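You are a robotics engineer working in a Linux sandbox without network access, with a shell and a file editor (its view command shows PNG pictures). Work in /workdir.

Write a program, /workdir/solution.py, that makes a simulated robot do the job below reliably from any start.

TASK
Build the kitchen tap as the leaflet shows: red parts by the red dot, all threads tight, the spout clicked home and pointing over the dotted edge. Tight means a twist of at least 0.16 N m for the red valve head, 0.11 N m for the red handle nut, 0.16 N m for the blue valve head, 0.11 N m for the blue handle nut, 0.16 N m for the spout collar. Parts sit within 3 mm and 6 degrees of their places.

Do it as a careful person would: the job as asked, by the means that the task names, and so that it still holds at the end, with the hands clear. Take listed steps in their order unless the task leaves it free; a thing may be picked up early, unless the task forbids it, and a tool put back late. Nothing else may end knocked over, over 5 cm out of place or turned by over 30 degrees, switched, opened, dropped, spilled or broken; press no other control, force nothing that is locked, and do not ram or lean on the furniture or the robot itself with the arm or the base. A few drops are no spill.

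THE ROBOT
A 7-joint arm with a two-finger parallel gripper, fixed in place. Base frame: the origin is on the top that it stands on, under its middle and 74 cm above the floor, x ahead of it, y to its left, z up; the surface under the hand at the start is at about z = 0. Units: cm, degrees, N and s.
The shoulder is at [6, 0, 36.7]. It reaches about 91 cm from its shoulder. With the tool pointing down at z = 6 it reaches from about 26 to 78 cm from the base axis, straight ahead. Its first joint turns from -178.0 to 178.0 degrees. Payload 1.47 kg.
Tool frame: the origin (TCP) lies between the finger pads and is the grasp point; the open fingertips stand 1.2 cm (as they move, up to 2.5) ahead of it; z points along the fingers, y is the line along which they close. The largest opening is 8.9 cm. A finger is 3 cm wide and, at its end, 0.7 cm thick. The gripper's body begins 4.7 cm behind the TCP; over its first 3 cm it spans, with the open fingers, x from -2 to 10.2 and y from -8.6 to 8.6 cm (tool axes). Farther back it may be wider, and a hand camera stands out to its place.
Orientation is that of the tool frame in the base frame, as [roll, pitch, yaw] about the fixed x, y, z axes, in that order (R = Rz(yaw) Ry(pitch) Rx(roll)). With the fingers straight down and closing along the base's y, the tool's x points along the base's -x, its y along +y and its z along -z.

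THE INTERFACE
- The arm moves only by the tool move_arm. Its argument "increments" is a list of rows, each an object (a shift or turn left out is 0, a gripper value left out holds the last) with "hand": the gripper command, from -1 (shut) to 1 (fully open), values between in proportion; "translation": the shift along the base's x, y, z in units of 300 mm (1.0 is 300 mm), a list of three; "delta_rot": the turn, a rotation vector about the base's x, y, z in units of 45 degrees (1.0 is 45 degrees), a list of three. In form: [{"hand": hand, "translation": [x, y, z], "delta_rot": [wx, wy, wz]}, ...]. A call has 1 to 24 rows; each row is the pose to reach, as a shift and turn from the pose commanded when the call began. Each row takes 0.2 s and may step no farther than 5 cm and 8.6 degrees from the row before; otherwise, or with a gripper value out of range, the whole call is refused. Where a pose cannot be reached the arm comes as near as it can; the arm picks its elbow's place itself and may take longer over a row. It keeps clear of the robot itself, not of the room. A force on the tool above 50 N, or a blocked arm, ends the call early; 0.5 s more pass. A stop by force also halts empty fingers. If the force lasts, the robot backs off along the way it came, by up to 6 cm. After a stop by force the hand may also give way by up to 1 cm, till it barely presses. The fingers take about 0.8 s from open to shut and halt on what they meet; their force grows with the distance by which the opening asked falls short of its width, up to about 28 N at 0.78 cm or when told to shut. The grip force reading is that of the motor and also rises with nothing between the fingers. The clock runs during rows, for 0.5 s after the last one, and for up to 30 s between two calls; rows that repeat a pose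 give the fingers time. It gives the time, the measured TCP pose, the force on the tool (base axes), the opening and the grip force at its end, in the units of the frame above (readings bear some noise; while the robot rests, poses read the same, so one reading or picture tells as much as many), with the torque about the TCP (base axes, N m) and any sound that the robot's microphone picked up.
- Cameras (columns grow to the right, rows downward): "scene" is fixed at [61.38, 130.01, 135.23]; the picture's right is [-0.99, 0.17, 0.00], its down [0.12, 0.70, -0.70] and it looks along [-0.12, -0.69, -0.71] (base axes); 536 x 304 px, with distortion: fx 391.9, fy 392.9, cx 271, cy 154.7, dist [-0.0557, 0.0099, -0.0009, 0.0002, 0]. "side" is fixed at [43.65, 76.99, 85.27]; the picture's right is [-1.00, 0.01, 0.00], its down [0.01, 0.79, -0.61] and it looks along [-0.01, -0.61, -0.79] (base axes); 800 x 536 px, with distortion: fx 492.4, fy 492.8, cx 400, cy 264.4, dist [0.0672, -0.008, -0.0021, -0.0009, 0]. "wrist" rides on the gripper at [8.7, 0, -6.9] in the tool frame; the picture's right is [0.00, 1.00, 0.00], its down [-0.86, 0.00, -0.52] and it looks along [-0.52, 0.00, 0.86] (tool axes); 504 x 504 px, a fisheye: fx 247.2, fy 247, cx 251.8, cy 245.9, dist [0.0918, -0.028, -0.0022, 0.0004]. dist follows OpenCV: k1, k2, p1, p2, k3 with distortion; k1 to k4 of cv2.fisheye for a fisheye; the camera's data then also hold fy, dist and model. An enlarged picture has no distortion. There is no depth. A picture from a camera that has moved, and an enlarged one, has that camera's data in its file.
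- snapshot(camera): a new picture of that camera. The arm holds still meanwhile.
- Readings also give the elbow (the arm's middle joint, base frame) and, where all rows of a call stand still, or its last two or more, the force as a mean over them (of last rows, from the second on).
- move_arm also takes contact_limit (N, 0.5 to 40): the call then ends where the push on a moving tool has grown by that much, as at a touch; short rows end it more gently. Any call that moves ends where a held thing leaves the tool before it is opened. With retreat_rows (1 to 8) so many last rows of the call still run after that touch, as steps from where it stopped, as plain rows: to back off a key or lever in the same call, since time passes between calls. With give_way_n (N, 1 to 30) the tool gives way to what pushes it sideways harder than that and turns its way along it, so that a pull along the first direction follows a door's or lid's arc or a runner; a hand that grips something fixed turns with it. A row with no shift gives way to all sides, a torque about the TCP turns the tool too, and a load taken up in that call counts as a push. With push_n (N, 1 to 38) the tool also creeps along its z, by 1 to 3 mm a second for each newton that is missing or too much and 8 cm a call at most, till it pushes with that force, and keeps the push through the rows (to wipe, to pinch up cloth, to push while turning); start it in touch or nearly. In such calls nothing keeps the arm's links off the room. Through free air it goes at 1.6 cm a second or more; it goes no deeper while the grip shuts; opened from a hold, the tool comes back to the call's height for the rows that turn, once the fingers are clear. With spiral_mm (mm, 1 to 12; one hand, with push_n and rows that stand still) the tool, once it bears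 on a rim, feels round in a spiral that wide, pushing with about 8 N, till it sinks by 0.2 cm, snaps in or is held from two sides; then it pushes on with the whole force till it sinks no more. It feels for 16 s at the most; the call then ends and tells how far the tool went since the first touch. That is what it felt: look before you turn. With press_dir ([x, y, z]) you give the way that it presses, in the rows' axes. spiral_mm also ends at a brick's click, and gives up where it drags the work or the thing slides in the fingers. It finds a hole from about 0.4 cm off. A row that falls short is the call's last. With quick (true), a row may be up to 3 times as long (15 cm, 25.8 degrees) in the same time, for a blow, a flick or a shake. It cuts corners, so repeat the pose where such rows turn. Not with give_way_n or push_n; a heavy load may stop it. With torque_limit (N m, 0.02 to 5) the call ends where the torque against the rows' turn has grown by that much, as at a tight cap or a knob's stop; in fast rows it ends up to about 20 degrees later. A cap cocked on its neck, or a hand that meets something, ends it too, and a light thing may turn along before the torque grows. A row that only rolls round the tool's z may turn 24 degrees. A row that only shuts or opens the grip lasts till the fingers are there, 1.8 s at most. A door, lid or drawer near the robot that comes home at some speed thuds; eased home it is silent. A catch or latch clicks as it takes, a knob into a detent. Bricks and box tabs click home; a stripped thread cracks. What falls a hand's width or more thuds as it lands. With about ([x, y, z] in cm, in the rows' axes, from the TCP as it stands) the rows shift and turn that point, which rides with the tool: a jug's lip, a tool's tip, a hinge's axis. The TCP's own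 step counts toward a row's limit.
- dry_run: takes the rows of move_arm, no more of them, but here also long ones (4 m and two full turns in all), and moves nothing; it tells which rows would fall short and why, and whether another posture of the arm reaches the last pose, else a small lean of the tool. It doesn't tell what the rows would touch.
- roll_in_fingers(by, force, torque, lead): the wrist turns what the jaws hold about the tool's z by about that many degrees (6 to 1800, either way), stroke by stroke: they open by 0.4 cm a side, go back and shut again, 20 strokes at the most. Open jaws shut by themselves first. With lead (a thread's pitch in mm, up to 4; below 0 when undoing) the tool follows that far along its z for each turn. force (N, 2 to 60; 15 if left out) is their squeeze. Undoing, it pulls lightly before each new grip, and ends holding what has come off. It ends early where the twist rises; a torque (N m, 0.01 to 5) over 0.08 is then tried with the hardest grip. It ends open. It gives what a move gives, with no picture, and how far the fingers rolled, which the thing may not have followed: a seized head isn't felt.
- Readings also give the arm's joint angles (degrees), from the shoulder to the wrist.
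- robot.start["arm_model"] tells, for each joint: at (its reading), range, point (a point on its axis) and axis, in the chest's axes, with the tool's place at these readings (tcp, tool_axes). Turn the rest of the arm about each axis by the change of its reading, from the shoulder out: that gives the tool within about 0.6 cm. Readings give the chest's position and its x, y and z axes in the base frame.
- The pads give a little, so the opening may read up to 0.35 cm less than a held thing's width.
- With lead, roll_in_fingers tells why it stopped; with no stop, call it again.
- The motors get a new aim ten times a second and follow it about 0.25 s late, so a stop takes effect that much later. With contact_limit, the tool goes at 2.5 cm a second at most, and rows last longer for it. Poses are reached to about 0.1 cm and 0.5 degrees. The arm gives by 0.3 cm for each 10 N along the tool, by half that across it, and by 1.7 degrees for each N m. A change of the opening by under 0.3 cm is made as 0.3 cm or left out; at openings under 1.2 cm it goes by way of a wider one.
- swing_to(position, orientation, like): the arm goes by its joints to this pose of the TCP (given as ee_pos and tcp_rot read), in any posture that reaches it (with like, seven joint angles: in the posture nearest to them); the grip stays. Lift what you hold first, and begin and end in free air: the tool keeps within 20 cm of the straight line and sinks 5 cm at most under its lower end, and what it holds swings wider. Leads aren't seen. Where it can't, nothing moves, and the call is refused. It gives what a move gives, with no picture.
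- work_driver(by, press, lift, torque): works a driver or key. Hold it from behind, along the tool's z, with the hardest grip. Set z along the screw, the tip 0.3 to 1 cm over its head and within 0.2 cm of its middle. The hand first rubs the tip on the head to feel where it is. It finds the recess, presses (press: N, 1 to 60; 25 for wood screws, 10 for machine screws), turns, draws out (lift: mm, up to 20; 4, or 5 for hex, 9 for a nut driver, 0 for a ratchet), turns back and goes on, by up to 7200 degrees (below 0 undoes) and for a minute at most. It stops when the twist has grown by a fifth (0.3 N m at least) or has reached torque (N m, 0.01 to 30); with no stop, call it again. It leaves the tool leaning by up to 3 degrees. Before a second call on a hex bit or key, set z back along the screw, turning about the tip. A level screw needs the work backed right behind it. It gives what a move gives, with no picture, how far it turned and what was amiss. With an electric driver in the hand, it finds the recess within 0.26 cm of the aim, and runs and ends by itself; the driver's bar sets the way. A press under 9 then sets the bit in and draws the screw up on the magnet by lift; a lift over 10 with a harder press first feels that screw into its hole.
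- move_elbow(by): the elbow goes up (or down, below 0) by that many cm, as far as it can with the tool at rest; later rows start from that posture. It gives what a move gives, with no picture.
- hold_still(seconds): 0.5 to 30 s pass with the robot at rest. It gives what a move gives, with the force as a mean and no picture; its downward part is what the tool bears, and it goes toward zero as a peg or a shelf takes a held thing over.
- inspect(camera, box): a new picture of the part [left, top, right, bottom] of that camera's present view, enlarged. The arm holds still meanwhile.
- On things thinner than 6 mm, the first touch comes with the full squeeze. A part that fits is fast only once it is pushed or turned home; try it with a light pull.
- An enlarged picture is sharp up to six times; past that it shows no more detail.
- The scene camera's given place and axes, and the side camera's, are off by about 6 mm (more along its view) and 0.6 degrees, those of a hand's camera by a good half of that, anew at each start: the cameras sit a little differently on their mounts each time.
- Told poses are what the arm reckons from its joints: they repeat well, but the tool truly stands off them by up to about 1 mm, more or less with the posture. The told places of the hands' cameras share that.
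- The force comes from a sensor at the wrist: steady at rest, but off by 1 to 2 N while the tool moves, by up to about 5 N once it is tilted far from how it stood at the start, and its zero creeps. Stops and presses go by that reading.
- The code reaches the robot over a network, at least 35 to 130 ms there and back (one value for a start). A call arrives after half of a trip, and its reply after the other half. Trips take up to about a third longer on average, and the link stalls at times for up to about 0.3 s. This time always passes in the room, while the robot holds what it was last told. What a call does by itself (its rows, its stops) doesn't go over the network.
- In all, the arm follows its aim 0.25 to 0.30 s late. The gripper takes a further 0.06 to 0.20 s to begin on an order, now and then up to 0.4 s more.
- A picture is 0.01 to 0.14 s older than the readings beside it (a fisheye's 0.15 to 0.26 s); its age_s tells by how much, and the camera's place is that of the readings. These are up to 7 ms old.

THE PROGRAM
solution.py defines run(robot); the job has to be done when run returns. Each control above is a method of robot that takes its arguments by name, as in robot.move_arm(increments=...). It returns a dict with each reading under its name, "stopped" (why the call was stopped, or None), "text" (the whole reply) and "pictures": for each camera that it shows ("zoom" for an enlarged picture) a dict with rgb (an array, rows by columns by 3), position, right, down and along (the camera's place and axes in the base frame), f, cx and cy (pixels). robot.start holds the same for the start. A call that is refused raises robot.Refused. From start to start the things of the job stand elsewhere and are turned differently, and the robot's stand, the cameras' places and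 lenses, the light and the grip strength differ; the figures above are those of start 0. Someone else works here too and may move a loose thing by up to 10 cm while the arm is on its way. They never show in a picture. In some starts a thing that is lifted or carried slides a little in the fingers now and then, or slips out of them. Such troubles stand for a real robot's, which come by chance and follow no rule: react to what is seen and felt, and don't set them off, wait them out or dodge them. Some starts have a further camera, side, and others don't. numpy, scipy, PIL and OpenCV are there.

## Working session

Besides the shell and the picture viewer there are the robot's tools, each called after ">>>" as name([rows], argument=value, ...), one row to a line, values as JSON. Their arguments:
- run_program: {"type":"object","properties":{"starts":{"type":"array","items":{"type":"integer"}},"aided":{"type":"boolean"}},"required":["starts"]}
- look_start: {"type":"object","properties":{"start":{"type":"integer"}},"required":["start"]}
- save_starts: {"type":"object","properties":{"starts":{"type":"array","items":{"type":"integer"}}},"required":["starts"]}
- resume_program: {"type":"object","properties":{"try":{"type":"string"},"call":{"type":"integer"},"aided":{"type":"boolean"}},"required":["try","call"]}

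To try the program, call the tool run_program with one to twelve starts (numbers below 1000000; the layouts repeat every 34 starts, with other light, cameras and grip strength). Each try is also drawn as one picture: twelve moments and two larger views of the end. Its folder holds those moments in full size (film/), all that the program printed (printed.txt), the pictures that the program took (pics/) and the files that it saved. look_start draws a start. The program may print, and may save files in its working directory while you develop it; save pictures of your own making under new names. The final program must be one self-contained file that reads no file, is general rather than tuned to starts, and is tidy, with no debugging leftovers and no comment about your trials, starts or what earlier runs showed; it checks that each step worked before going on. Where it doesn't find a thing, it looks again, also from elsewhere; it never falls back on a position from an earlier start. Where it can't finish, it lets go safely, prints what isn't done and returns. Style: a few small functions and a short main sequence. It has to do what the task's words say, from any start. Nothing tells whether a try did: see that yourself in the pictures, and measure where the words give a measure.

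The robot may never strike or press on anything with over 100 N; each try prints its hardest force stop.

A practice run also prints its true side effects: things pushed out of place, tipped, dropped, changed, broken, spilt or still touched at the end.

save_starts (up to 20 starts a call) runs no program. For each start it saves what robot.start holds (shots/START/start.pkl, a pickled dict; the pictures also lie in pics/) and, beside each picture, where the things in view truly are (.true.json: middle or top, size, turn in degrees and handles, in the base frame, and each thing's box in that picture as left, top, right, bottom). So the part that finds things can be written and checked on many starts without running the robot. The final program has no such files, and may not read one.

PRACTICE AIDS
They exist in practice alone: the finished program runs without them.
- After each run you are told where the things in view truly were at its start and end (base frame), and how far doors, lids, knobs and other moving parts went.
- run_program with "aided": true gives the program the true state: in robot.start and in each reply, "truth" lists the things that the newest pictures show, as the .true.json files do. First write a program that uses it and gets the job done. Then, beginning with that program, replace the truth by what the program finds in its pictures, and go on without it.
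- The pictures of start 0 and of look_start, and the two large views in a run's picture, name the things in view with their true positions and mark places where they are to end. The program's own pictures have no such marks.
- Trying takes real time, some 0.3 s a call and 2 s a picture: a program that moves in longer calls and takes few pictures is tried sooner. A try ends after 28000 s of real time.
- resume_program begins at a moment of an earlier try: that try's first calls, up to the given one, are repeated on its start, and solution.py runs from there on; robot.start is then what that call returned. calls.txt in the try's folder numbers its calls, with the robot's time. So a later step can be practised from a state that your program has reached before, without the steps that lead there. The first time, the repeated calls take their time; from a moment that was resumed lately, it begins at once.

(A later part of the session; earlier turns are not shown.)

```bash
cd /workdir; cat src/p2*
```

```text
# ---------------------------------------------------------------- what the things look like

BRASS, RED, BLUE, PLAIN = range(4)
CELL = 0.02
RAY_STEPS = np.geomspace(0.08, 6, 24)[:, None]


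class Shape:
    """Sharp edges, round walls whose outline depends on the view, and coloured spots."""

    def __init__(self, spacing=0.1, round_about_z=False):
        self.spacing, self.round_about_z = spacing, round_about_z
        self.edges, self.walls, self.spots = np.zeros((0, 7)), np.zeros((0, 10)), np.zeros((0, 7))
        self.solid, self.centres = None, np.zeros((1, 3))

    def add_line(self, corners, weight=1.0):
        for a, b in zip(np.array(corners[:-1], float), np.array(corners[1:], float)):
            count = int(norm(b - a) / self.spacing) + 1
            points = a + np.outer((np.arange(count) + 0.5) / count, b - a)
            rest = np.tile([*unit(b - a), weight * norm(b - a) / count], (count, 1))
            self.edges = np.vstack([self.edges, np.hstack([points, rest])])

    def add_rim(self, pose, radius, weight=1.0):
        count = max(12, int(2 * np.pi * radius / self.spacing))
        ring = turn(Z, np.arange(count) * 360 / count)
        weights = np.full((count, 1), weight * 2 * np.pi * radius / count)
        rows = [carry(pose, ring[:, :3, 0] * radius), ring[:, :3, 1] @ pose[:3, :3].T, weights]
        self.edges = np.vstack([self.edges, np.hstack(rows)])

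    def add_wall(self, pose, profile, weight=1.0):
        """Profile rows are radius, height and, if the stretch from there on is fainter, its weight."""
        for a, b in zip(profile[:-1], profile[1:]):
            step = np.subtract(b[:2], a[:2])
            count = int(norm(step) / self.spacing) + 1
            share = weight * (a[2] if len(a) > 2 else 1) * norm(step) / count
            for k in range(count if step[1] > 0 else 0):
                radius, height = a[:2] + step * (k + 0.5) / count
                centre = place_of(pose) + axis_of(pose) * height
                row = [*centre, *axis_of(pose), radius, *unit(step)[::-1] * [1, -1], share]
                self.walls = np.vstack([self.walls, row])

    def add_spots(self, pose, radius, slope, colour):
        """A ring of spots whose surface faces outward (slope 0), up (90) or down (-90)."""
        ring = turn(Z, np.arange(0, 360, 30))[:, :3, 0]
        normals = ring * np.cos(np.radians(slope)) + Z * np.sin(np.radians(slope))
        rows = [carry(pose, ring * radius), normals @ pose[:3, :3].T, np.full((12, 1), colour)]
        self.spots = np.vstack([self.spots, np.hstack(rows)])

    def set_solid(self, profile):
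        """The turned body, one about each of the centres, that hides what lies behind it."""
        solid = np.zeros((1000, 200), np.uint8)
        cv2.fillPoly(solid, [np.int32([[p[0] / CELL, p[1] / CELL + 500] for p in profile])], 1)
        self.solid = cv2.erode(solid, np.ones((5, 5))) > 0

    def hidden(self, points, rays):
        if self.solid is None:
            return np.zeros(len(points), bool)
        nearest = self.centres[norm(points[:, None] - self.centres).argmin(1)]
        along = (points - nearest)[:, None] + rays[:, None] * RAY_STEPS
        rows = np.clip(along[..., 2] / CELL + 500, 0, 999).astype(int)
        columns = np.clip(norm(along[..., :2]) / CELL, 0, 199).astype(int)
        return self.solid[rows, columns].any(1)

    def outline(self, eye):
        """The edges seen from the eye: their points, the directions across them, their weights."""
        centre, axis, (radius, outward, upward, share) = *np.split(self.walls[:, :6], 2, 1), self.walls[:, 6:].T
        height = ((eye - centre) * axis).sum(1)
        facing = eye - centre - axis * height[:, None]
        cosine = (radius - upward * height / outward) / (norm(facing) + 1e-9)
        rows = [self.edges]
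        for side in (-1, 1):
            sine = side * np.sqrt(np.clip(1 - cosine ** 2, 0, 1))
            out = unit(facing) * cosine[:, None] + np.cross(axis, unit(facing)) * sine[:, None]
            points, normals = centre + out * radius[:, None], out * outward[:, None] + axis * upward[:, None]
            tangents = np.cross(normals, unit(eye - points))
            rising = abs((tangents * (axis * outward[:, None] - out * upward[:, None])).sum(1))
            weights = share * np.where(self.round_about_z, rising, np.maximum(rising, 0.7))
            rows.append(np.column_stack([points, tangents, weights])[abs(cosine) < 1])
        points, tangents, weights = np.split(np.vstack(rows), [3, 6], 1)
        rays = unit(eye - points)
        across = np.cross(tangents, rays)
        seen = ~self.hidden(points, rays)
        return points[seen], unit(across)[seen], (weights[:, 0] * norm(across))[seen]

    def visible_spots(self, eye):
        rays = unit(eye - self.spots[:, :3])
        seen = ((rays * self.spots[:, 3:6]).sum(1) > 0.3) & ~self.hidden(self.spots[:, :3], rays)
        return self.spots[seen, :3], self.spots[seen, 6].astype(int)


def turned_shape(profile, rims, spots, wall=1.0):
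    """A part made on a lathe. Heights count from its foot; rims are (radius, height, weight)."""
    shape = Shape(round_about_z=True)
    shape.foot = -max(p[1] for p in profile) / 2
    shape.profile = [(p[0], p[1] + shape.foot, *p[2:]) for p in profile]
    shape.add_wall(np.eye(4), shape.profile, wall)
    shape.set_solid(shape.profile)
    for radius, height, weight in rims:
        shape.add_rim(shift(Z * (height + shape.foot)), radius, weight)
    for radius, height, slope, colour in spots:
        shape.add_spots(shift(Z * (height + shape.foot)), radius, slope, colour)
    return shape


def head_shape(colour):
    return turned_shape(
        [(0, 1), (1.24, 1), (1.24, 0), (1.6, 0), (1.6, 1), (1.45, 1, 0), (1.45, 2.7), (1.1, 2.7), (1.1, 3.4),
         (0.94, 3.6), (0.6, 3.6), (0.6, 4.1), (0.45, 4.1), (0.45, 5.7), (0.29, 5.7), (0.29, 6.52), (0.2, 6.6), (0, 6.6)],
        [(1.25, 0, 1), (1.59, 0.02, 1), (1.59, 0.99, 0.5), (1.1, 2.7, 0.7), (1.1, 3.4, 0.5), (0.94, 3.6, 0.5),
         (0.6, 3.6, 0.7), (0.59, 4.06, 0.5), (0.44, 5.66, 0.7), (0.21, 6.6, 1)],
        [(1.6, 0.5, 0, BRASS), (1.45, 1.8, 0, BRASS), (1.3, 2.7, 90, BRASS), (0.45, 4.9, 0, BRASS),
         (1.42, 0, -90, BRASS), (1.1, 3.0, 0, colour), (1.1, 3.2, 0, colour), (0.8, 3.6, 90, colour)])


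def nut_shape(colour):
    return turned_shape(
        [(0, 1), (0.3, 1), (0.3, 0), (1.12, 0, 0.5), (1.12, 1), (1.04, 1.05), (1.04, 1.3), (0.8, 1.46),
         (0.4, 1.57), (0, 1.6)],
        [(0.32, 0, 1), (1.12, 0, 0.7), (1.06, 1.05, 0.7), (1.04, 1.3, 1)],
        [(0.8, 1.46, 60, colour), (0.5, 1.55, 75, colour), (1.04, 1.2, 0, colour), (0.7, 0, -90, PLAIN)])


def handle_shape():
    shape = turned_shape([(0.5, 0), (1.05, 0, 0.3), (1.05, 1.55), (1, 1.6), (0.5, 1.6)],
                         [(0.5, 1.6, 2), (1.04, 1.58, 1), (0.5, 0, 1), (1.02, 0.03, 0.3)], [(0.8, 1.6, 90, PLAIN)])
    shape.round_about_z = False
    ball = [(0.52 * np.sin(a), 2.3 - 0.52 * np.cos(a)) for a in np.linspace(0.7, 3.1, 14)]
    for spin in range(0, 360, 90):
        shape.add_wall(turn(Z, spin) @ shift(Z * 0.15) @ turn(Y, 90), [(0.33, 1.1)] + ball, 0.6)
    return shape


def spout_bend(angle):
    """The place on the spout's bow at this angle from the stem, with z along the tube."""
    return shift(X * 5) @ turn(Y, angle) @ shift(X * -5)


def on_axis(name, heights):
    """Places at these heights on a part's axis, which for the spout goes on round its bow."""
    own = heights + SHAPES[name].foot
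    bent = np.maximum(own, 0) * (name == "spout")
    return spout_bend(np.degrees(bent / 5)) @ shift(np.outer(own - bent, Z))


LOWER_SEAL = -12.9


def spout_shape(lowest, bow=True):
    """The spout's frame lies where its stem begins to bend, with x towards the outlet."""
    shape = Shape(0.25, not bow)
    shape.foot = -13.5
    shape.add_wall(np.eye(4), [(0.85, lowest), (0.85, 0)])
    for height in LOWER_SEAL + np.array([-0.13, 0.13, 0.47, 0.73]) if lowest < LOWER_SEAL else ():
        shape.add_rim(shift(Z * height), 0.85, 0.5)
    if not bow:
        return shape
    for angle in np.arange(3.75, 180, 7.5):
        shape.add_wall(spout_bend(angle), [(0.85, -0.33), (0.85, 0.33)])
    shape.add_wall(shift(X * 10), [(1.03, -2.4), (1.03, -0.6)])
    for height in (-2.4, -0.6):
        shape.add_rim(shift([10, 0, height]), 1.03, 0.4)
    return shape


SPOUT_MARKS = np.array([(0, 0, -3), (0, 0, -12), (5, 0, 5), (10, 0, -1)])
SOCKET_PITCH, DECK, SHOULDER, MOUTH = 9.0, 4.5, 7.1, 8.2
BOARD = np.array([13, 12, 1.2])
LEAFLET_LEAN = turn(X, 29)
DOT = np.array([9.1, 5.08, DECK])


def rectangle(half_x, half_y, corner=0.0):
    """A rectangle without its rounded corners."""
    shape = Shape(0.3)
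    for side in (-1, 1):
        shape.add_line([(corner - half_x, side * half_y, 0), (half_x - corner, side * half_y, 0)])
        shape.add_line([(side * half_x, corner - half_y, 0), (side * half_x, half_y - corner, 0)])
    return shape


def leaflet_shape():
    shape = Shape(0.5)
    shape.add_line(carry(LEAFLET_LEAN, np.array([(-21, 0, 30), (-21, 0, 0), (21, 0, 0), (21, 0, 30)])))
    return shape


def tap_shape(with_sockets):
    """The body, with x from the blue to the red socket and y towards the dots; z counts from the table."""
    shape = Shape() if with_sockets else rectangle(13.5, 6, 0.8)
    shape.edges[:, :3] += [0, 1.14, DECK - 0.12]
    shape.centres = np.outer([-1, 0, 1], X * SOCKET_PITCH)
    profile = [(0, DECK), (1.5, DECK), (1.5, 7), (1.4, SHOULDER), (1.18, SHOULDER), (1.18, 8.1), (1.1, MOUTH),
               (0.935, MOUTH), (0.935, 5), (0, 5)]
    shape.set_solid(profile)
    for centre in shape.centres if with_sockets else ():
        shape.add_wall(shift(centre), profile[1:3])
        for radius, height, weight in [(0.935, MOUTH, 2), (1.5, 7, 0.5), (1.5, DECK, 0.7)]:
            shape.add_rim(shift(centre + Z * height), radius, weight)
    for side, colour in ((-1, BLUE), (1, RED)):
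        shape.add_rim(shift(DOT * [side, 1, 1]), 0.75, 1 if with_sockets else 3)
    return shape


SHAPES = {
    "rosette": turned_shape(
        [(1.56, 0), (2.8, 0), (2.8, 0.83), (2.5, 1), (2, 1.1), (1.56, 1.11)],
        [(1.56, 1.11, 1.5), (2.8, 0.83, 1), (1.56, 0, 1), (2.8, 0, 0.3)], [(2.1, 1.1, 90, PLAIN)], 0.4),
    "plunger": turned_shape(
        [(0, 0), (0.86, 0), (0.86, 0.86), (0.3, 0.86), (0.3, 3.68), (0.2, 3.8), (0, 3.8)],
        [(0.86, 0.04, 0.6), (0.86, 0.48, 0.5), (0.86, 0.86, 1), (0.3, 3.68, 1), (0.2, 3.8, 0.5)],
        [(0.6, 0.86, 90, BRASS), (0.3, 2, 0, BRASS), (0.3, 3, 0, BRASS)]),
    "gasket": turned_shape(
        [(1.23, 0), (1.5, 0), (1.5, 0.3), (1.23, 0.3)],
        [(1.23, 0.27, 1), (1.23, 0.03, 1), (1.5, 0.03, 1), (1.5, 0.27, 1)], [(1.37, 0.3, 90, RED)]),
    "red head": head_shape(RED),
    "blue head": head_shape(BLUE),
    "collar": turned_shape(
        [(1.24, 0), (1.8, 0), (1.8, 1.14), (1.34, 1.88), (1, 1.88), (0.93, 1), (1.24, 1)],
        [(1, 1.88, 1.5), (1.34, 1.88, 1.5), (1.8, 1.14, 0.7), (1.8, 0, 0.5), (1.24, 0, 1), (0.95, 1, 0.5)],
        [(1.17, 1.88, 90, PLAIN), (1.8, 0.6, 0, PLAIN), (1.5, 0, -90, PLAIN)], 0.4),
    "shroud": turned_shape(
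        [(1.85, 0), (2.14, 0), (2.04, 3), (1.98, 3.9), (1.87, 4.45), (1.7, 4.9), (1.34, 5.5), (0.7, 5.5), (0.7, 5),
         (1.2, 5), (1.7, 3)],
        [(1.34, 5.5, 1.5), (0.7, 5.5, 1.5), (2.14, 0, 0.5), (1.9, 0, 1)],
        [(1, 5.5, 90, PLAIN), (2.1, 2, 0, PLAIN)], 0.5),
    "handle": handle_shape(),
    "red nut": nut_shape(RED),
    "blue nut": nut_shape(BLUE),
    "spout": spout_shape(-9.7),
    "stem": spout_shape(-9.7, bow=False),
    "bare spout": spout_shape(-13.5),
    "board": rectangle(*BOARD[:2], 1.5),
    "leaflet": leaflet_shape(),
    "deck": tap_shape(False),
    "sockets": tap_shape(True),
}



# ---------------------------------------------------------------- how the parts go together

@dataclasses.dataclass
class Kind:
    """Heights on the tap are those of the part's foot, counted from the table."""
    bulk: list  # cylinders round the part: radius, from and to which height
    tilts: tuple  # at which tilts it may come to rest
    width: float  # between the fingers
    grips: list  # height on the part, and depth between the fingers
    entry: float  # where it first meets the tap
    caught: float  # from where on it may be let go
    seat: float  # where it ends
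    probe: tuple  # the opening at which the fingertips land on it, and at which height on it
    twist: float = 0  # N m to which it is screwed down
    lead: float = 0  # mm by which its thread sinks in a turn
    pinch: float = 0  # the opening asked to hold it


HEAD = Kind([(1.6, 0, 2.7), (1.1, 2.7, 3.6), (0.55, 3.6, 6.6)], (0, 92, 106), 3.2, [(1.85, 0.7)],
            9.7, 8.4, 7.4, (0, 6.6), 0.22, 2)
NUT = Kind([(1.13, 0, 1.6)], (0, 38, 90, 180), 2.26, [(0.7, 0.45)], 14, 13.9, 13.1, (0, 1.6), 0.15, 1)
KINDS = {
    "rosette": Kind([(2.8, 0, 1.1)], (0, 12, 22, 180), 5.6, [(0.65, 0.55)], MOUTH, 6.7, 4.7, (4, 1.1)),
    "plunger": Kind([(0.86, 0, 0.86), (0.3, 0.86, 3.8)], (0, 95), 0.6, [(3.4, 0.7)], MOUTH, 7, 5.9, (0, 3.8)),
    "gasket": Kind([(1.5, 0, 0.3)], (0, 20), 3, [(0.1, 0.25)], MOUTH, 7.52, 7.15, (2.7, 0.3), pinch=2.6),
    "collar": Kind([(1.8, 0, 1.88)], (0, 25, 90, 180), 3.6, [(0.7, 0.5)], MOUTH, 8.4, 7.4, (0, 1.88), 0.22, 2),
    "blue head": HEAD,
    "red head": HEAD,
    "shroud": Kind([(2.14, 0, 5.5)], (0, 20, 92, 180), 4.2, [(2.8, 0.8)], 14, 7.6, 5.85, (1.5, 5.5)),
    "handle": Kind([(2.8, 0.4, 1.6)], (0, 180), 4.4, [(0.95, 0.7)], 14, 12.6, 11.5, (1.3, 1.6)),
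    "blue nut": NUT,
    "red nut": NUT,
    "spout": Kind([(0.85, 0, 13.5)], (0,), 1.7, [(height, 0.8) for height in (11.5, 10, 16, 19, 23)], 9.3, 8.5, 5.85, (0, 19.3)),
}
SPOUT_IN_BLOCK = dataclasses.replace(KINDS["spout"], entry=4.7, caught=3.5, seat=1.2)
BLUE_SIDE, MIDDLE, RED_SIDE = -1, 0, 1
SIDES = {BLUE_SIDE: "by the blue dot", MIDDLE: "in the middle", RED_SIDE: "by the red dot"}
LEAFLET = [
    ("rosette", BLUE_SIDE), ("rosette", MIDDLE), ("rosette", RED_SIDE),
    ("plunger", BLUE_SIDE), ("plunger", RED_SIDE),
    ("gasket", BLUE_SIDE), ("gasket", MIDDLE), ("gasket", RED_SIDE),
    ("collar", MIDDLE), ("blue head", BLUE_SIDE), ("red head", RED_SIDE),
    ("shroud", BLUE_SIDE), ("shroud", RED_SIDE),
    ("handle", BLUE_SIDE), ("handle", RED_SIDE),
    ("blue nut", BLUE_SIDE), ("red nut", RED_SIDE),
    ("spout", MIDDLE),
]


@dataclasses.dataclass(eq=False)
class Thing:
    name: str
    pose: np.ndarray
    score: float = 1.0
    failures: int = 0

    @property
    def kind(self):
        return KINDS[self.name]

    @property
    def stands(self):
        return tilt_of(self.pose) < (15 if self.name == "spout" else 6)

    def obstacles(self):
        if self.name == "handle":
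            return [box(self.pose @ turn(Z, 45), (2.15, 2.15, 0.8), 0.5)]
        foot = self.pose @ shift(Z * SHAPES[self.name].foot)
        bends = np.arange(15, 200, 30) if self.name == "spout" else ()
        return ([cylinder(foot, *piece) for piece in self.kind.bulk]
                + [cylinder(self.pose @ spout_bend(angle), 0.9, -1.4, 1.4) for angle in bends])

    def balls(self):
        """Balls along the axes of its obstacles."""
        return np.array([[*carry(pose, Z[None] * height)[0], half[0]] for pose, half, _ in self.obstacles()
                         for height in np.linspace(-1, 1, int(half[2]) + 2) * max(half[2] - half[0], 0)])

    def hull(self):
        """Small balls all over its obstacles."""
        ring = turn(Z, np.arange(0, 360, 45))[:, :3, 0]
        points = np.vstack([carry(pose, ring * half[0] + Z * height) for pose, half, _ in self.obstacles()
                            for height in np.linspace(-1, 1, int(half[2] / 1.5) + 2) * half[2]])
        return np.column_stack([points, np.full(len(points), 0.2)])


def obstacles_of(things):
    return [obstacle for thing in things for obstacle in thing.obstacles()]
```

```bash
cd /workdir; cat src/p4*
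```

```text
# ---------------------------------------------------------------- finding things

MAP_CELL, MAP_SIZE = 0.25, 560
ON_TABLE = (2, 2, 0.001, 0.001, 0.001, 5)


def top_view(view, image, frame):
    """The picture as a map of the frame's x-y plane, and which cells of the map it shows."""
    plane = inverse(view.pose) @ frame @ shift(-FLAT * MAP_CELL * MAP_SIZE / 2)
    lens = np.array([[view.f, 0, view.centre[0]], [0, view.f, view.centre[1]], [0, 0, 1]])
    matrix = lens @ (plane[:3, [0, 1, 3]] * [MAP_CELL, MAP_CELL, 1])
    image, shown = (cv2.warpPerspective(source, matrix, (MAP_SIZE, MAP_SIZE), flags=cv2.WARP_INVERSE_MAP | 1)
                    for source in (image, cv2.erode(np.float32(view.clear), np.ones((9, 9)))))
    cells = np.arange(MAP_SIZE)
    ahead = matrix[2, 0] * cells + matrix[2, 1] * cells[:, None] + matrix[2, 2] > 0
    return image, (shown > 0.99) & ahead


def mosaic(views, measure, frame):
    """The mean of a measure of the pictures, as a map; nearer views count for more."""
    total, count = np.zeros((2, MAP_SIZE, MAP_SIZE), np.float32)
    for view in views:
        image, shown = top_view(view, measure(view), frame)
        total, count = total + image * shown / view.pixel, count + shown / view.pixel
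    return np.float32(total / np.maximum(count, 1e-6))


def peaks(values, apart, count, least=0.0):
    """The places of a map's highest peaks."""
    size = 2 * int(apart / MAP_CELL) + 1
    rows, columns = np.nonzero((values == cv2.dilate(values, np.ones((size, size)))) & (values > least))
    best = np.argsort(-values[rows, columns])[:count]
    return np.column_stack([(np.column_stack([columns[best], rows[best]]) - MAP_SIZE / 2) * MAP_CELL, best * 0])


def cell_of(place):
    return tuple(np.clip(np.round(place[..., 1::-1] / MAP_CELL + MAP_SIZE / 2), 0, MAP_SIZE - 1).astype(int).T)


def table_cells(step):
    """Places all over the part of the table where things may lie, in the tap's frame."""
    return grid(np.arange(-56, 56, step), np.arange(-24, 44, step), [0])


def tints(view):
    logs = view.logs()
    return logs[..., 0] - logs[..., 1], logs[..., 1] - logs[..., 2]


def darker_wood(view):
    warm, yellow = tints(view)
    return np.clip((warm - 0.7 * yellow + 0.06) / 0.16, 0, 1) * np.clip(warm / 0.1 - 1, 0, 1)


def paper(view):
    warm, yellow = tints(view)
    return np.clip((0.6 - abs(warm + yellow)) / 0.4, 0, 1.3) * np.clip(view.logs()[..., 1] - 3.5, 0, 1)


def blue_cloth(view):
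    return colours(view.logs())[BLUE]


def unrest(view):
    """High where edges run in all directions, which wood grain and shadows do not."""
    down, right = np.gradient(np.log(blur(np.float32(view.rgb), 0.1 / view.pixel) + 50), axis=(0, 1))
    xx, yy, xy = ((a * b).sum(-1) for a, b in ((right, right), (down, down), (right, down)))
    scale = 1 / (xx + yy + (0.7 * view.pixel) ** 2)
    xx, yy, xy = (blur(product * scale, 0.8 / view.pixel) for product in (xx, yy, xy))
    return np.sqrt(np.maximum(xx + yy - np.hypot(xx - yy, 2 * xy), 0))


def tap_in(view):
    """The body's pose by its red and its blue dot, and how well it fits."""
    frame = shift([*view.eye[:2], DECK])
    logs, shown = top_view(view, view.logs(), frame)
    warm, yellow = logs[..., 0] - logs[..., 1], logs[..., 1] - logs[..., 2]
    shown = cv2.erode(np.uint8(shown), np.ones((9, 9)))
    reds, blues = (peaks((blur(tint, 1.5) - blur(tint, 5)) * shown, 2, 12, 0.01) + [*view.eye[:2], 0]
                   for tint in (warm - 0.5 * yellow, -warm - yellow))
    results = [(None, 0)]
    for red, blue in itertools.product(reds, blues):
        if abs(norm(red - blue) - 2 * DOT[0]) < 1.2:
            pose = shift((red + blue) / 2) @ turn(Z, heading(red - blue)) @ shift(-Y * DOT[1])
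            pose, score = fit(SHAPES["deck"], pose, [view], (0.8, 0.4, 0.2), ON_TABLE)
            results.append((pose, score * view.shows(carry(pose, SHAPES["deck"].edges[:, :3])).mean()))
    return max(results, key=lambda result: result[1])


def patches(values, frame, half, count):
    """Poses of the rectangles of this half size that stand out most from what lies before and beside them."""
    cells = grid(*[np.arange(-120, 121) * MAP_CELL] * 2, [0]).reshape(241, 241, 3).swapaxes(0, 1)
    best, spins = np.zeros((2, MAP_SIZE, MAP_SIZE), np.float32)
    for spin in range(-30, 31, 2):
        own = local(turn(Z, spin), cells)[..., :2]
        beyond = (abs(own) - half).max(-1)
        inner, outer = (beyond < 0) & (beyond > -2.5), (beyond > 0) & (beyond < 2.5) & (own[..., 1] > -half[1])
        score = cv2.filter2D(values, -1, np.float32(inner / inner.sum() - outer / outer.sum()))
        best, spins = np.maximum(best, score), np.where(score > best, spin, spins)
    return [frame @ shift(place) @ turn(Z, spins[cell_of(place)]) for place in peaks(best, 20, count, 0.2)]


def rise_of(name, tilt):
    """How far a part's middle lies over its lowest point."""
    return max(r * np.sin(np.radians(tilt)) - z * np.cos(np.radians(tilt)) for r, z, *_ in SHAPES[name].profile)


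def lowest_of(thing):
    return thing.pose[2, 3] - rise_of(thing.name, tilt_of(thing.pose))


def lies_on_tap(thing):
    return thing.name != "spout" and lowest_of(thing) > DECK - 0.7


def resting(name, floors, tilts):
    """The ways in which a part may stand, lean or lie over the origin, on floors of these heights."""
    poses = []
    for tilt in tilts:
        upright, flat = tilt % 180 == 0, rise_of(name, 0) < rise_of(name, 90)
        bearings = [0] if upright else range(0, 360, 45 if flat and tilt in KINDS[name].tilts else 15)
        spins = range(0, 90, 10 if upright else 23) if name == "handle" else [0]
        floor, bearing, spin = grid(list(floors), bearings, spins).T
        poses += [*shift(np.outer(floor + rise_of(name, tilt), Z)) @ turn(Z, bearing) @ turn(Y, tilt) @ turn(Z, spin)]
    return np.array(poses)


def refine(shape, pose, views, reach, swing):
    """The best pose within this reach and swing of the given one, and how well it fits."""
    spins = grid(*[np.linspace(-swing, swing, 5)] * 2, [0] if shape.round_about_z else [-swing / 2, 0, swing / 2])
    offsets = grid(*[np.linspace(-reach, reach, 9)] * 3)
    found = search(shape, pose @ turn(spins), offsets[norm(offsets) <= reach * 1.1], views, 1)
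    return fit(shape, found[0][0], views, (0.15, 0.08, 0.05))


def views_of(points, views, count=3):
    """The sharpest few of the views that show the points, from directions well apart if there are such."""
    showing = [view for view in views if view.shows(points).mean() > 0.85]
    for least in (9, 3):
        chosen = []
        for view in sorted(showing, key=lambda view: norm(view.eye - points[0]) / view.f):
            if all(angle_between(view.eye - points[0], other.eye - points[0]) > least for other in chosen):
                chosen.append(view)
        if len(chosen) > 1:
            break
    return chosen[:count]


def evidence(thing, by_chance=0.1):
    """A large outline is less likely than a small one to fit by chance, and flat parts seldom lie on their side."""
    size = norm(SHAPES[thing.name].walls[:, [2, 6]]).max()
    unusual = tilt_of(thing.pose) > 60 and thing.name != "spout" and rise_of(thing.name, 0) < rise_of(thing.name, 90)
    return (thing.score * (0.8 if unusual else 1) - by_chance) * np.sqrt(size)


def overlaps(thing, obstacles):
    """Whether the middle of the thing lies in or close to an obstacle."""
    balls = thing.balls()
    return (distances(obstacles, balls[:, :3]) < 0.4 * balls[:, 3]).any()


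def pierces(thing, obstacles):
    """Whether the outside of the thing reaches well into an obstacle."""
    cores = [box(pose, np.maximum(half - 0.3, 0), max(corner - 0.3, 0)) for pose, half, corner in obstacles]
    return (distances(cores, thing.hull()[:, :3]) == 0).any()


def spout_in(views, boards):
    """The spout, standing in its block on one of the boards."""
    stems = []
    for board, offset in itertools.product(boards, grid(*[np.arange(-12, 13, 3)] * 2, [-SHAPES["spout"].foot])):
        pose = board @ shift(offset)
        near = views_of(place_of(pose) + np.outer([-9, -4, 1, 6], Z), views, 4)
        stems += [(*search(SHAPES["stem"], pose[None], disc(2.1, 0.15), near, 1)[0], near)] if len(near) > 1 else []
    found = [spout_at(place_of(pose), 0.75, near) for pose, _, near in sorted(stems, key=lambda stem: -stem[1])[:16]]
    return max(found, key=lambda thing: thing.score, default=None)


def spout_at(place, reach, views):
    """The spout, standing with its bow at about this place; its weight makes it lean a little towards its outlet."""
    spin, lean = grid(np.arange(0, 360, 3), [0, 2]).T
    found = search(SHAPES["spout"], shift(place) @ turn(Z, spin) @ turn(Y, lean), disc(reach, 0.15), views, 2)
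    fits = [fit(SHAPES["spout"], pose, views, (0.5, 0.3, 0.15, 0.08, 0.05), (1, 1, 0.1, 2, 2, 10)) for pose, _ in found]
    return Thing("spout", *max(fits, key=lambda result: result[1]))


def streaks(view):
    """High where the picture is full of fine edges, as along a chrome tube."""
    slope = norm(norm(np.stack(np.gradient(view.logs(), axis=(0, 1)), -1)))
    return np.float32(saturate(slope * 0.02 / view.pixel))


def spout_guesses(views, frame):
    """The few likeliest poses of the spout on its side in the frame's x-y plane, by its shape in a map."""
    values, found, guesses = mosaic(views, streaks, frame), [], []
    cells = grid(*[np.arange(-70, 71) * MAP_CELL] * 2, [0]).reshape(141, 141, 3).swapaxes(0, 1)
    on_table = np.zeros_like(values)
    on_table[cell_of(table_cells(MAP_CELL) * 0.85)] = 1
    for face, bearing in itertools.product((90, -90), range(0, 360, 6)):
        pose = turn(Z, bearing) @ turn(X, face) @ shift(-X * 5)
        apart = distances(Thing("spout", pose).obstacles(), cells)
        on, beside = apart == 0, (apart > 0.6) & (apart < 2)
        scores = cv2.filter2D(values, -1, np.float32(on / on.sum() - beside / beside.sum())) * on_table
        found += [(scores[cell_of(place)], frame @ shift(place) @ pose) for place in peaks(scores, 10, 2)]
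    for _, pose in sorted(found, key=lambda result: -result[0]):
        if len(guesses) < 5 and all(norm(carry(pose - other, SPOUT_MARKS)).max() > 3.5 for other in guesses):
            guesses.append(pose)
    return guesses


def spout_lying(bench, views):
    """The spout, fallen on its side or propped up on something."""
    near = [(pose, views_of(carry(pose, SPOUT_MARKS), views))
            for height in (1.5, 3, 5) for pose in spout_guesses(views, bench.tap @ shift(Z * height))]
    found = [spout_near(bench, pose, some, 1) for pose, some in near if len(some) > 1]
    return max(found, key=lambda thing: thing.score, default=None)


def spout_near(bench, pose, views, doubt):
    """The spout, resting on what is under it about as given; the doubt is 1 if its tilt is unknown."""
    middle, shape, tube = shift([3, 0, -2]), SHAPES["bare spout"], place_of(on_axis("spout", np.arange(0.5, 31, 2)))
    fits = [(pose, 0)]
    for share in (doubt, doubt / 2, doubt / 4):
        spins = grid(*[np.linspace(-1, 1, count) * most for count, most in ((13, 24), (5, 6), (9, 24))])
        poses = fits[0][0] @ middle @ turn(spins * share) @ inverse(middle)
        points = carry(poses, tube).reshape(-1, 3)
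        sunk = (bench.floor_heights(points) + 0.85 - points[:, 2]).reshape(len(poses), -1).max(1)
        fits += [fit(shape, guess, views, (0.25, 0.15, 0.08, 0.05), (0.5, 0.5, 0.04, 0.5, 0.5, 3))
                 for guess, _ in search(shape, shift(np.outer(sunk, Z)) @ poses, disc(0.3 + 1.3 * share, 0.15), views, 5)]
        fits.sort(key=lambda result: -result[1])
    return Thing("spout", *fits[0])


def spout_in_hand(view, pose):
    """How the spout has swung between the fingers, by the two thin dark seals at its foot, and how clear they are."""
    swing, sway = grid(np.arange(-12, 12, 0.1), np.arange(-2.4, 2.5, 0.15)).T
    pivot = shift(Z * 1.5)
    poses = pivot @ turn(unit(np.cross(Y, axis_of(pose))), sway) @ turn(Y, swing) @ inverse(pivot) @ pose
    arc = turn(Z, heading(local(pose, view.eye)) + np.arange(-60, 61, 6))[:, :3, 0] * 0.85
    lower, between, upper, over = (view.sample(carry(poses, arc + Z * (LOWER_SEAL + 0.3 * k))).mean(-1) for k in range(4))
    scores = np.minimum(saturate(np.minimum(between, over) - upper).mean(-1), saturate(between - lower).mean(-1))
    return poses[scores.argmax()], scores.max()


POLE = np.array([-10, 17, 0])
STAND = [box(shift([-0.5, 4.25, 8.5]), (13.7, 17.45, 1.5)), box(shift([-0.5, 4.25, 5]), (13.2, 13, 5)),
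         cylinder(shift(X * 6), 7, 10, 40), cylinder(shift(POLE), 5, 10, 100)]


class Bench:
    """What is known of the table: the tap, the fixtures round it, and the parts."""

    def __init__(self, tap):
        self.tap, self.boards, self.rails = tap, [], []
        self.holder, self.block = None, None  # how the spout stands in its block, and the block
        self.loose, self.doubtful, self.fitted = [], [], []
        self.strays = set()  # the names of parts that may have fallen, and may lean anywhere
        self.floors = [box(tap @ shift([0, 1.14, DECK / 2]), (13.5, 6, DECK / 2))]
        self.fixtures, self.surveys, self.put_down = list(STAND), 0, []
        for side in (BLUE_SIDE, MIDDLE, RED_SIDE):
            self.fixtures += [cylinder(self.socket(side), 1.45, DECK, 7), cylinder(self.socket(side), 1.15, 7, MOUTH)]

    def socket(self, side):
        return self.tap @ shift(X * side * SOCKET_PITCH)

    def seat(self, name, side):
        return self.socket(side) @ shift(Z * (KINDS[name].seat - SHAPES[name].foot)) @ turn(Z, 90)

    def obstacles(self, without=None):
        things = [thing for thing in self.loose + self.fitted if thing is not without]
        return self.floors + self.rails + self.fixtures + obstacles_of(things)

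    def wanted(self):
        """How many of each part are not yet on the tap."""
        if any(t.pose[2, 3] < 0 for t in self.fitted): return collections.Counter([n for n, _ in LEAFLET[len(self.fitted):]] + [t.name for t in self.fitted if t.pose[2, 3] < 0])  #D
        return collections.Counter(name for name, _ in LEAFLET[len(self.fitted):])

    def floor_heights(self, points):
        heights = np.zeros(len(points))
        for pose, half, _ in self.floors + self.rails:
            over = (abs(local(pose, points)) < half)[:, :2].all(1)
            heights[over] = np.maximum(heights[over], pose[2, 3] + half[2])
        return heights

    def restings(self, name, place):
        """The poses that a part may have over this place."""
        kind, floors = KINDS[name], set(self.floor_heights(place + disc(3.5, 0.5)).round(1))
        floors |= {2.0} if BOARD[2] in floors and not self.rails else set()
        poses = [resting(name, floors, kind.tilts)]
        if name in self.strays:
            perches = {floor + rise for floor in floors for rise in (0, 0.6, 1.2)}
            poses += [resting(name, perches, range(0, 90 if name == "gasket" else 181, 15))]
            if any(norm((place - place_of(self.socket(side)))[:2]) < 2.5 for side in SIDES):
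                poses += [resting(name, np.arange(kind.seat, kind.entry + 0.4, 0.4), (0, 12, 24, 36))]
        return shift(place * FLAT) @ np.concatenate(poses)

    def clash(self, thing, other):
        """Whether two things cannot both be there; a stray may lean on another part or hang over it."""
        apart = norm(place_of(thing.pose - other.pose))
        twins = thing.kind is other.kind and apart < 0.7 * thing.kind.bulk[0][0]
        if apart > 7 or twins:
            return twins
        strays = [(a, b) for a, b in ((thing, other), (other, thing)) if a.name in self.strays and a not in self.fitted]
        if strays:
            return all(pierces(a, b.obstacles()) for a, b in strays)
        return overlaps(thing, other.obstacles()) or overlaps(other, thing.obstacles())

    def has_room(self, thing):
        collides = pierces if thing.name in self.strays else overlaps
        return not (collides(thing, self.fixtures) or any(self.clash(thing, other) for other in self.fitted))

    def recognise(self, place, views, reach=2.2):
        """Which of the missing parts may lie at about this place."""
        guesses = []
        for name in sorted(self.wanted().keys() - {"spout"}):
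            found = search(SHAPES[name], self.restings(name, place), disc(reach, 0.16), views, 40 if name in self.strays else 2)
            guesses += itertools.islice(filter(self.has_room, (Thing(name, *guess) for guess in found)), 2)
        things = []
        for guess in sorted(guesses, key=lambda guess: -evidence(guess, 0.3))[:4]:
            if guess.score > 0.42:
                thing = Thing(guess.name, *refine(SHAPES[guess.name], guess.pose, views, 0.5, 8))
                things += [thing] if abs(lowest_of(thing) - lowest_of(guess)) < 0.6 and self.has_room(thing) else []
        return things

    def add_fixtures(self, views):
        """Finds the boards and the leaflet; tells whether all are there."""
        level = self.tap @ shift(Z * BOARD[2])
        boards = [fit(SHAPES["board"], pose, views, (0.4, 0.2, 0.1), ON_TABLE)[0]
                  for pose in patches(mosaic(views, darker_wood, level), level, BOARD[:2], 2)]
        feet = [foot for foot in patches(mosaic(views, paper, self.tap), self.tap, (21, 1.25), 5)
                if local(self.tap, place_of(foot))[1] < 0]
        sheets = [fit(SHAPES["leaflet"], foot @ shift(Y * 1.25), views, (1, 0.5, 0.25, 0.1), ON_TABLE) for foot in feet]
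        say('sheets', [(place_of(inverse(self.tap) @ p)[:2], round(s, 2)) for p, s in sheets])  #D
        sheet, score = max(sheets, key=lambda result: result[1], default=(None, 0))
        if score < 0.18 or len(boards) < 2:
            return False
        wall = self.tap @ shift([0, local(self.tap, place_of(sheet))[1] - 30, 50])
        self.boards = boards
        self.floors += [box(board @ shift(-Z * BOARD[2] / 2), BOARD * [1, 1, 0.5], 1.5) for board in boards]
        self.fixtures += [box(sheet @ LEAFLET_LEAN @ shift([0, -1, 15]), (21.5, 1.5, 15.5)), box(wall, (100, 10, 50)),
                          box(sheet @ shift([0, -10, 2]), (21.5, 8, 2)), box(sheet @ shift([0, -14, 8]), (21.5, 4, 8))]
        return True

    def add_spout(self, views):
        """Finds the spout in its block or, if it may have fallen, in its socket or on its side."""
        seat = place_of(self.seat("spout", MIDDLE))
        near = views_of(seat + np.outer([-4, 1, 6], Z), views, 4)
        searches = [(0.3, lambda: spout_in(views, self.boards)),
                    (0.3, lambda: spout_at(seat, 0.3, near) if len(near) > 1 else None),
                    (0.25, lambda: spout_lying(self, views))]
        for least, look in searches[:3 if "spout" in self.strays else 1]:
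            spout = look()
            say('spout', spout and spout.score)  #D
            if spout and spout.score > least:
                self.note(spout)
                return True
        return False

    def note_block(self, spout):
        foot = carry(spout.pose, Z[None] * -11.8)[0]
        frame = shift(foot * FLAT) @ turn(Z, heading(spout.pose[:3, 0]))
        self.fixtures = [fixture for fixture in self.fixtures if fixture is not self.block]
        self.holder, self.block = shift(Z * (foot[2] + 11.8)) @ frame, box(frame @ shift(Z * 3), (2.3, 2.3, 1.7))
        self.fixtures.append(self.block)

    def named(self, name):
        return [thing for thing in self.loose if thing.name == name]

    def find_rails(self):
        """Gaskets that lie above a board lie on a rail along it."""
        rails = []
        for board in self.boards:
            places = [local(board, place_of(thing.pose)) for thing in self.named("gasket")]
            across = [place[1] for place in places if (abs(place[:2]) < BOARD[:2]).all() and place[2] > 0.5]
            rails += [box(board @ shift([0, np.median(across), 0.4]), (11.7, 0.55, 0.4))] if across else []
        return rails

    def restless_places(self, views):
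        """Places where something may lie, the likeliest first; a stray may also lie on the tap."""
        level = self.tap @ shift(Z * 1.5)
        interest = mosaic(views, unrest, level) * (blur(mosaic(views, blue_cloth, level), 10) < 0.25)
        cells = table_cells(0.5)
        places = carry(level, cells[np.argsort(-interest[cell_of(cells)])[:len(cells) // 2]])
        places = places[(distances(self.fixtures, places) > 0.7) & (distances(self.fixtures, places + Z * 6) > 0)]
        deck = carry(self.tap, grid(np.arange(-12, 13, 3), [-3, 0, 3, 6], [DECK]))
        return np.vstack([deck, places]) if self.strays & self.wanted().keys() else places

    def list_parts(self, views):
        """Works through the restless places till all parts are surely found."""
        places, guesses, sure = self.restless_places(views), [], []
        spout, on_deck = self.named("spout"), (places[:, 2] > 3).sum()
        for count in range(-on_deck, 80):
            if len(places) == 0 or (len(sure) == self.wanted().total() and count > 2 * len(sure) + 4):
                break
            near = views_of(places[0] + disc(2.5, 2.5), views)
            guesses += self.recognise(places[0], near) if len(near) > 1 else []
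            self.loose = spout + self.likeliest(guesses)
            sure = [thing for thing in self.loose if evidence(thing) > 0.24]
            places = places[(norm(places - places[0]) > 2.3) & (distances(obstacles_of(sure), places) > 0.8)]
        self.rails = self.rails or self.find_rails()
        self.doubtful = [guess for guess in sorted(guesses, key=lambda guess: -evidence(guess))
                         if evidence(guess) > 0.05 and not any(self.clash(guess, thing) for thing in sure)]
        say('places', count, [(t.name, local(self.tap, place_of(t.pose)).round(1).tolist(), int(tilt_of(t.pose)), round(t.score, 2)) for t in self.loose])  #D

    def likeliest(self, guesses):
        """The best of the guesses that go together, no more of a kind than the leaflet has."""
        wanted, chosen = self.wanted(), []
        for guess in sorted(guesses, key=lambda guess: -evidence(guess)):
            if wanted[guess.name] > 0 and evidence(guess) > 0.1 and not any(self.clash(guess, other) for other in chosen):
                wanted[guess.name] -= 1
                chosen.append(guess)
        return chosen

    def note(self, thing):
        """Lists a thing, and strikes out what cannot be there as well."""
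        self.loose = [other for other in self.loose
                      if other is not thing and (other.name == "spout" or not self.clash(thing, other))] + [thing]
        if thing.name == "spout" and thing.stands and norm(place_of(thing.pose - self.tap)[:2]) > 3:
            self.note_block(thing)
```

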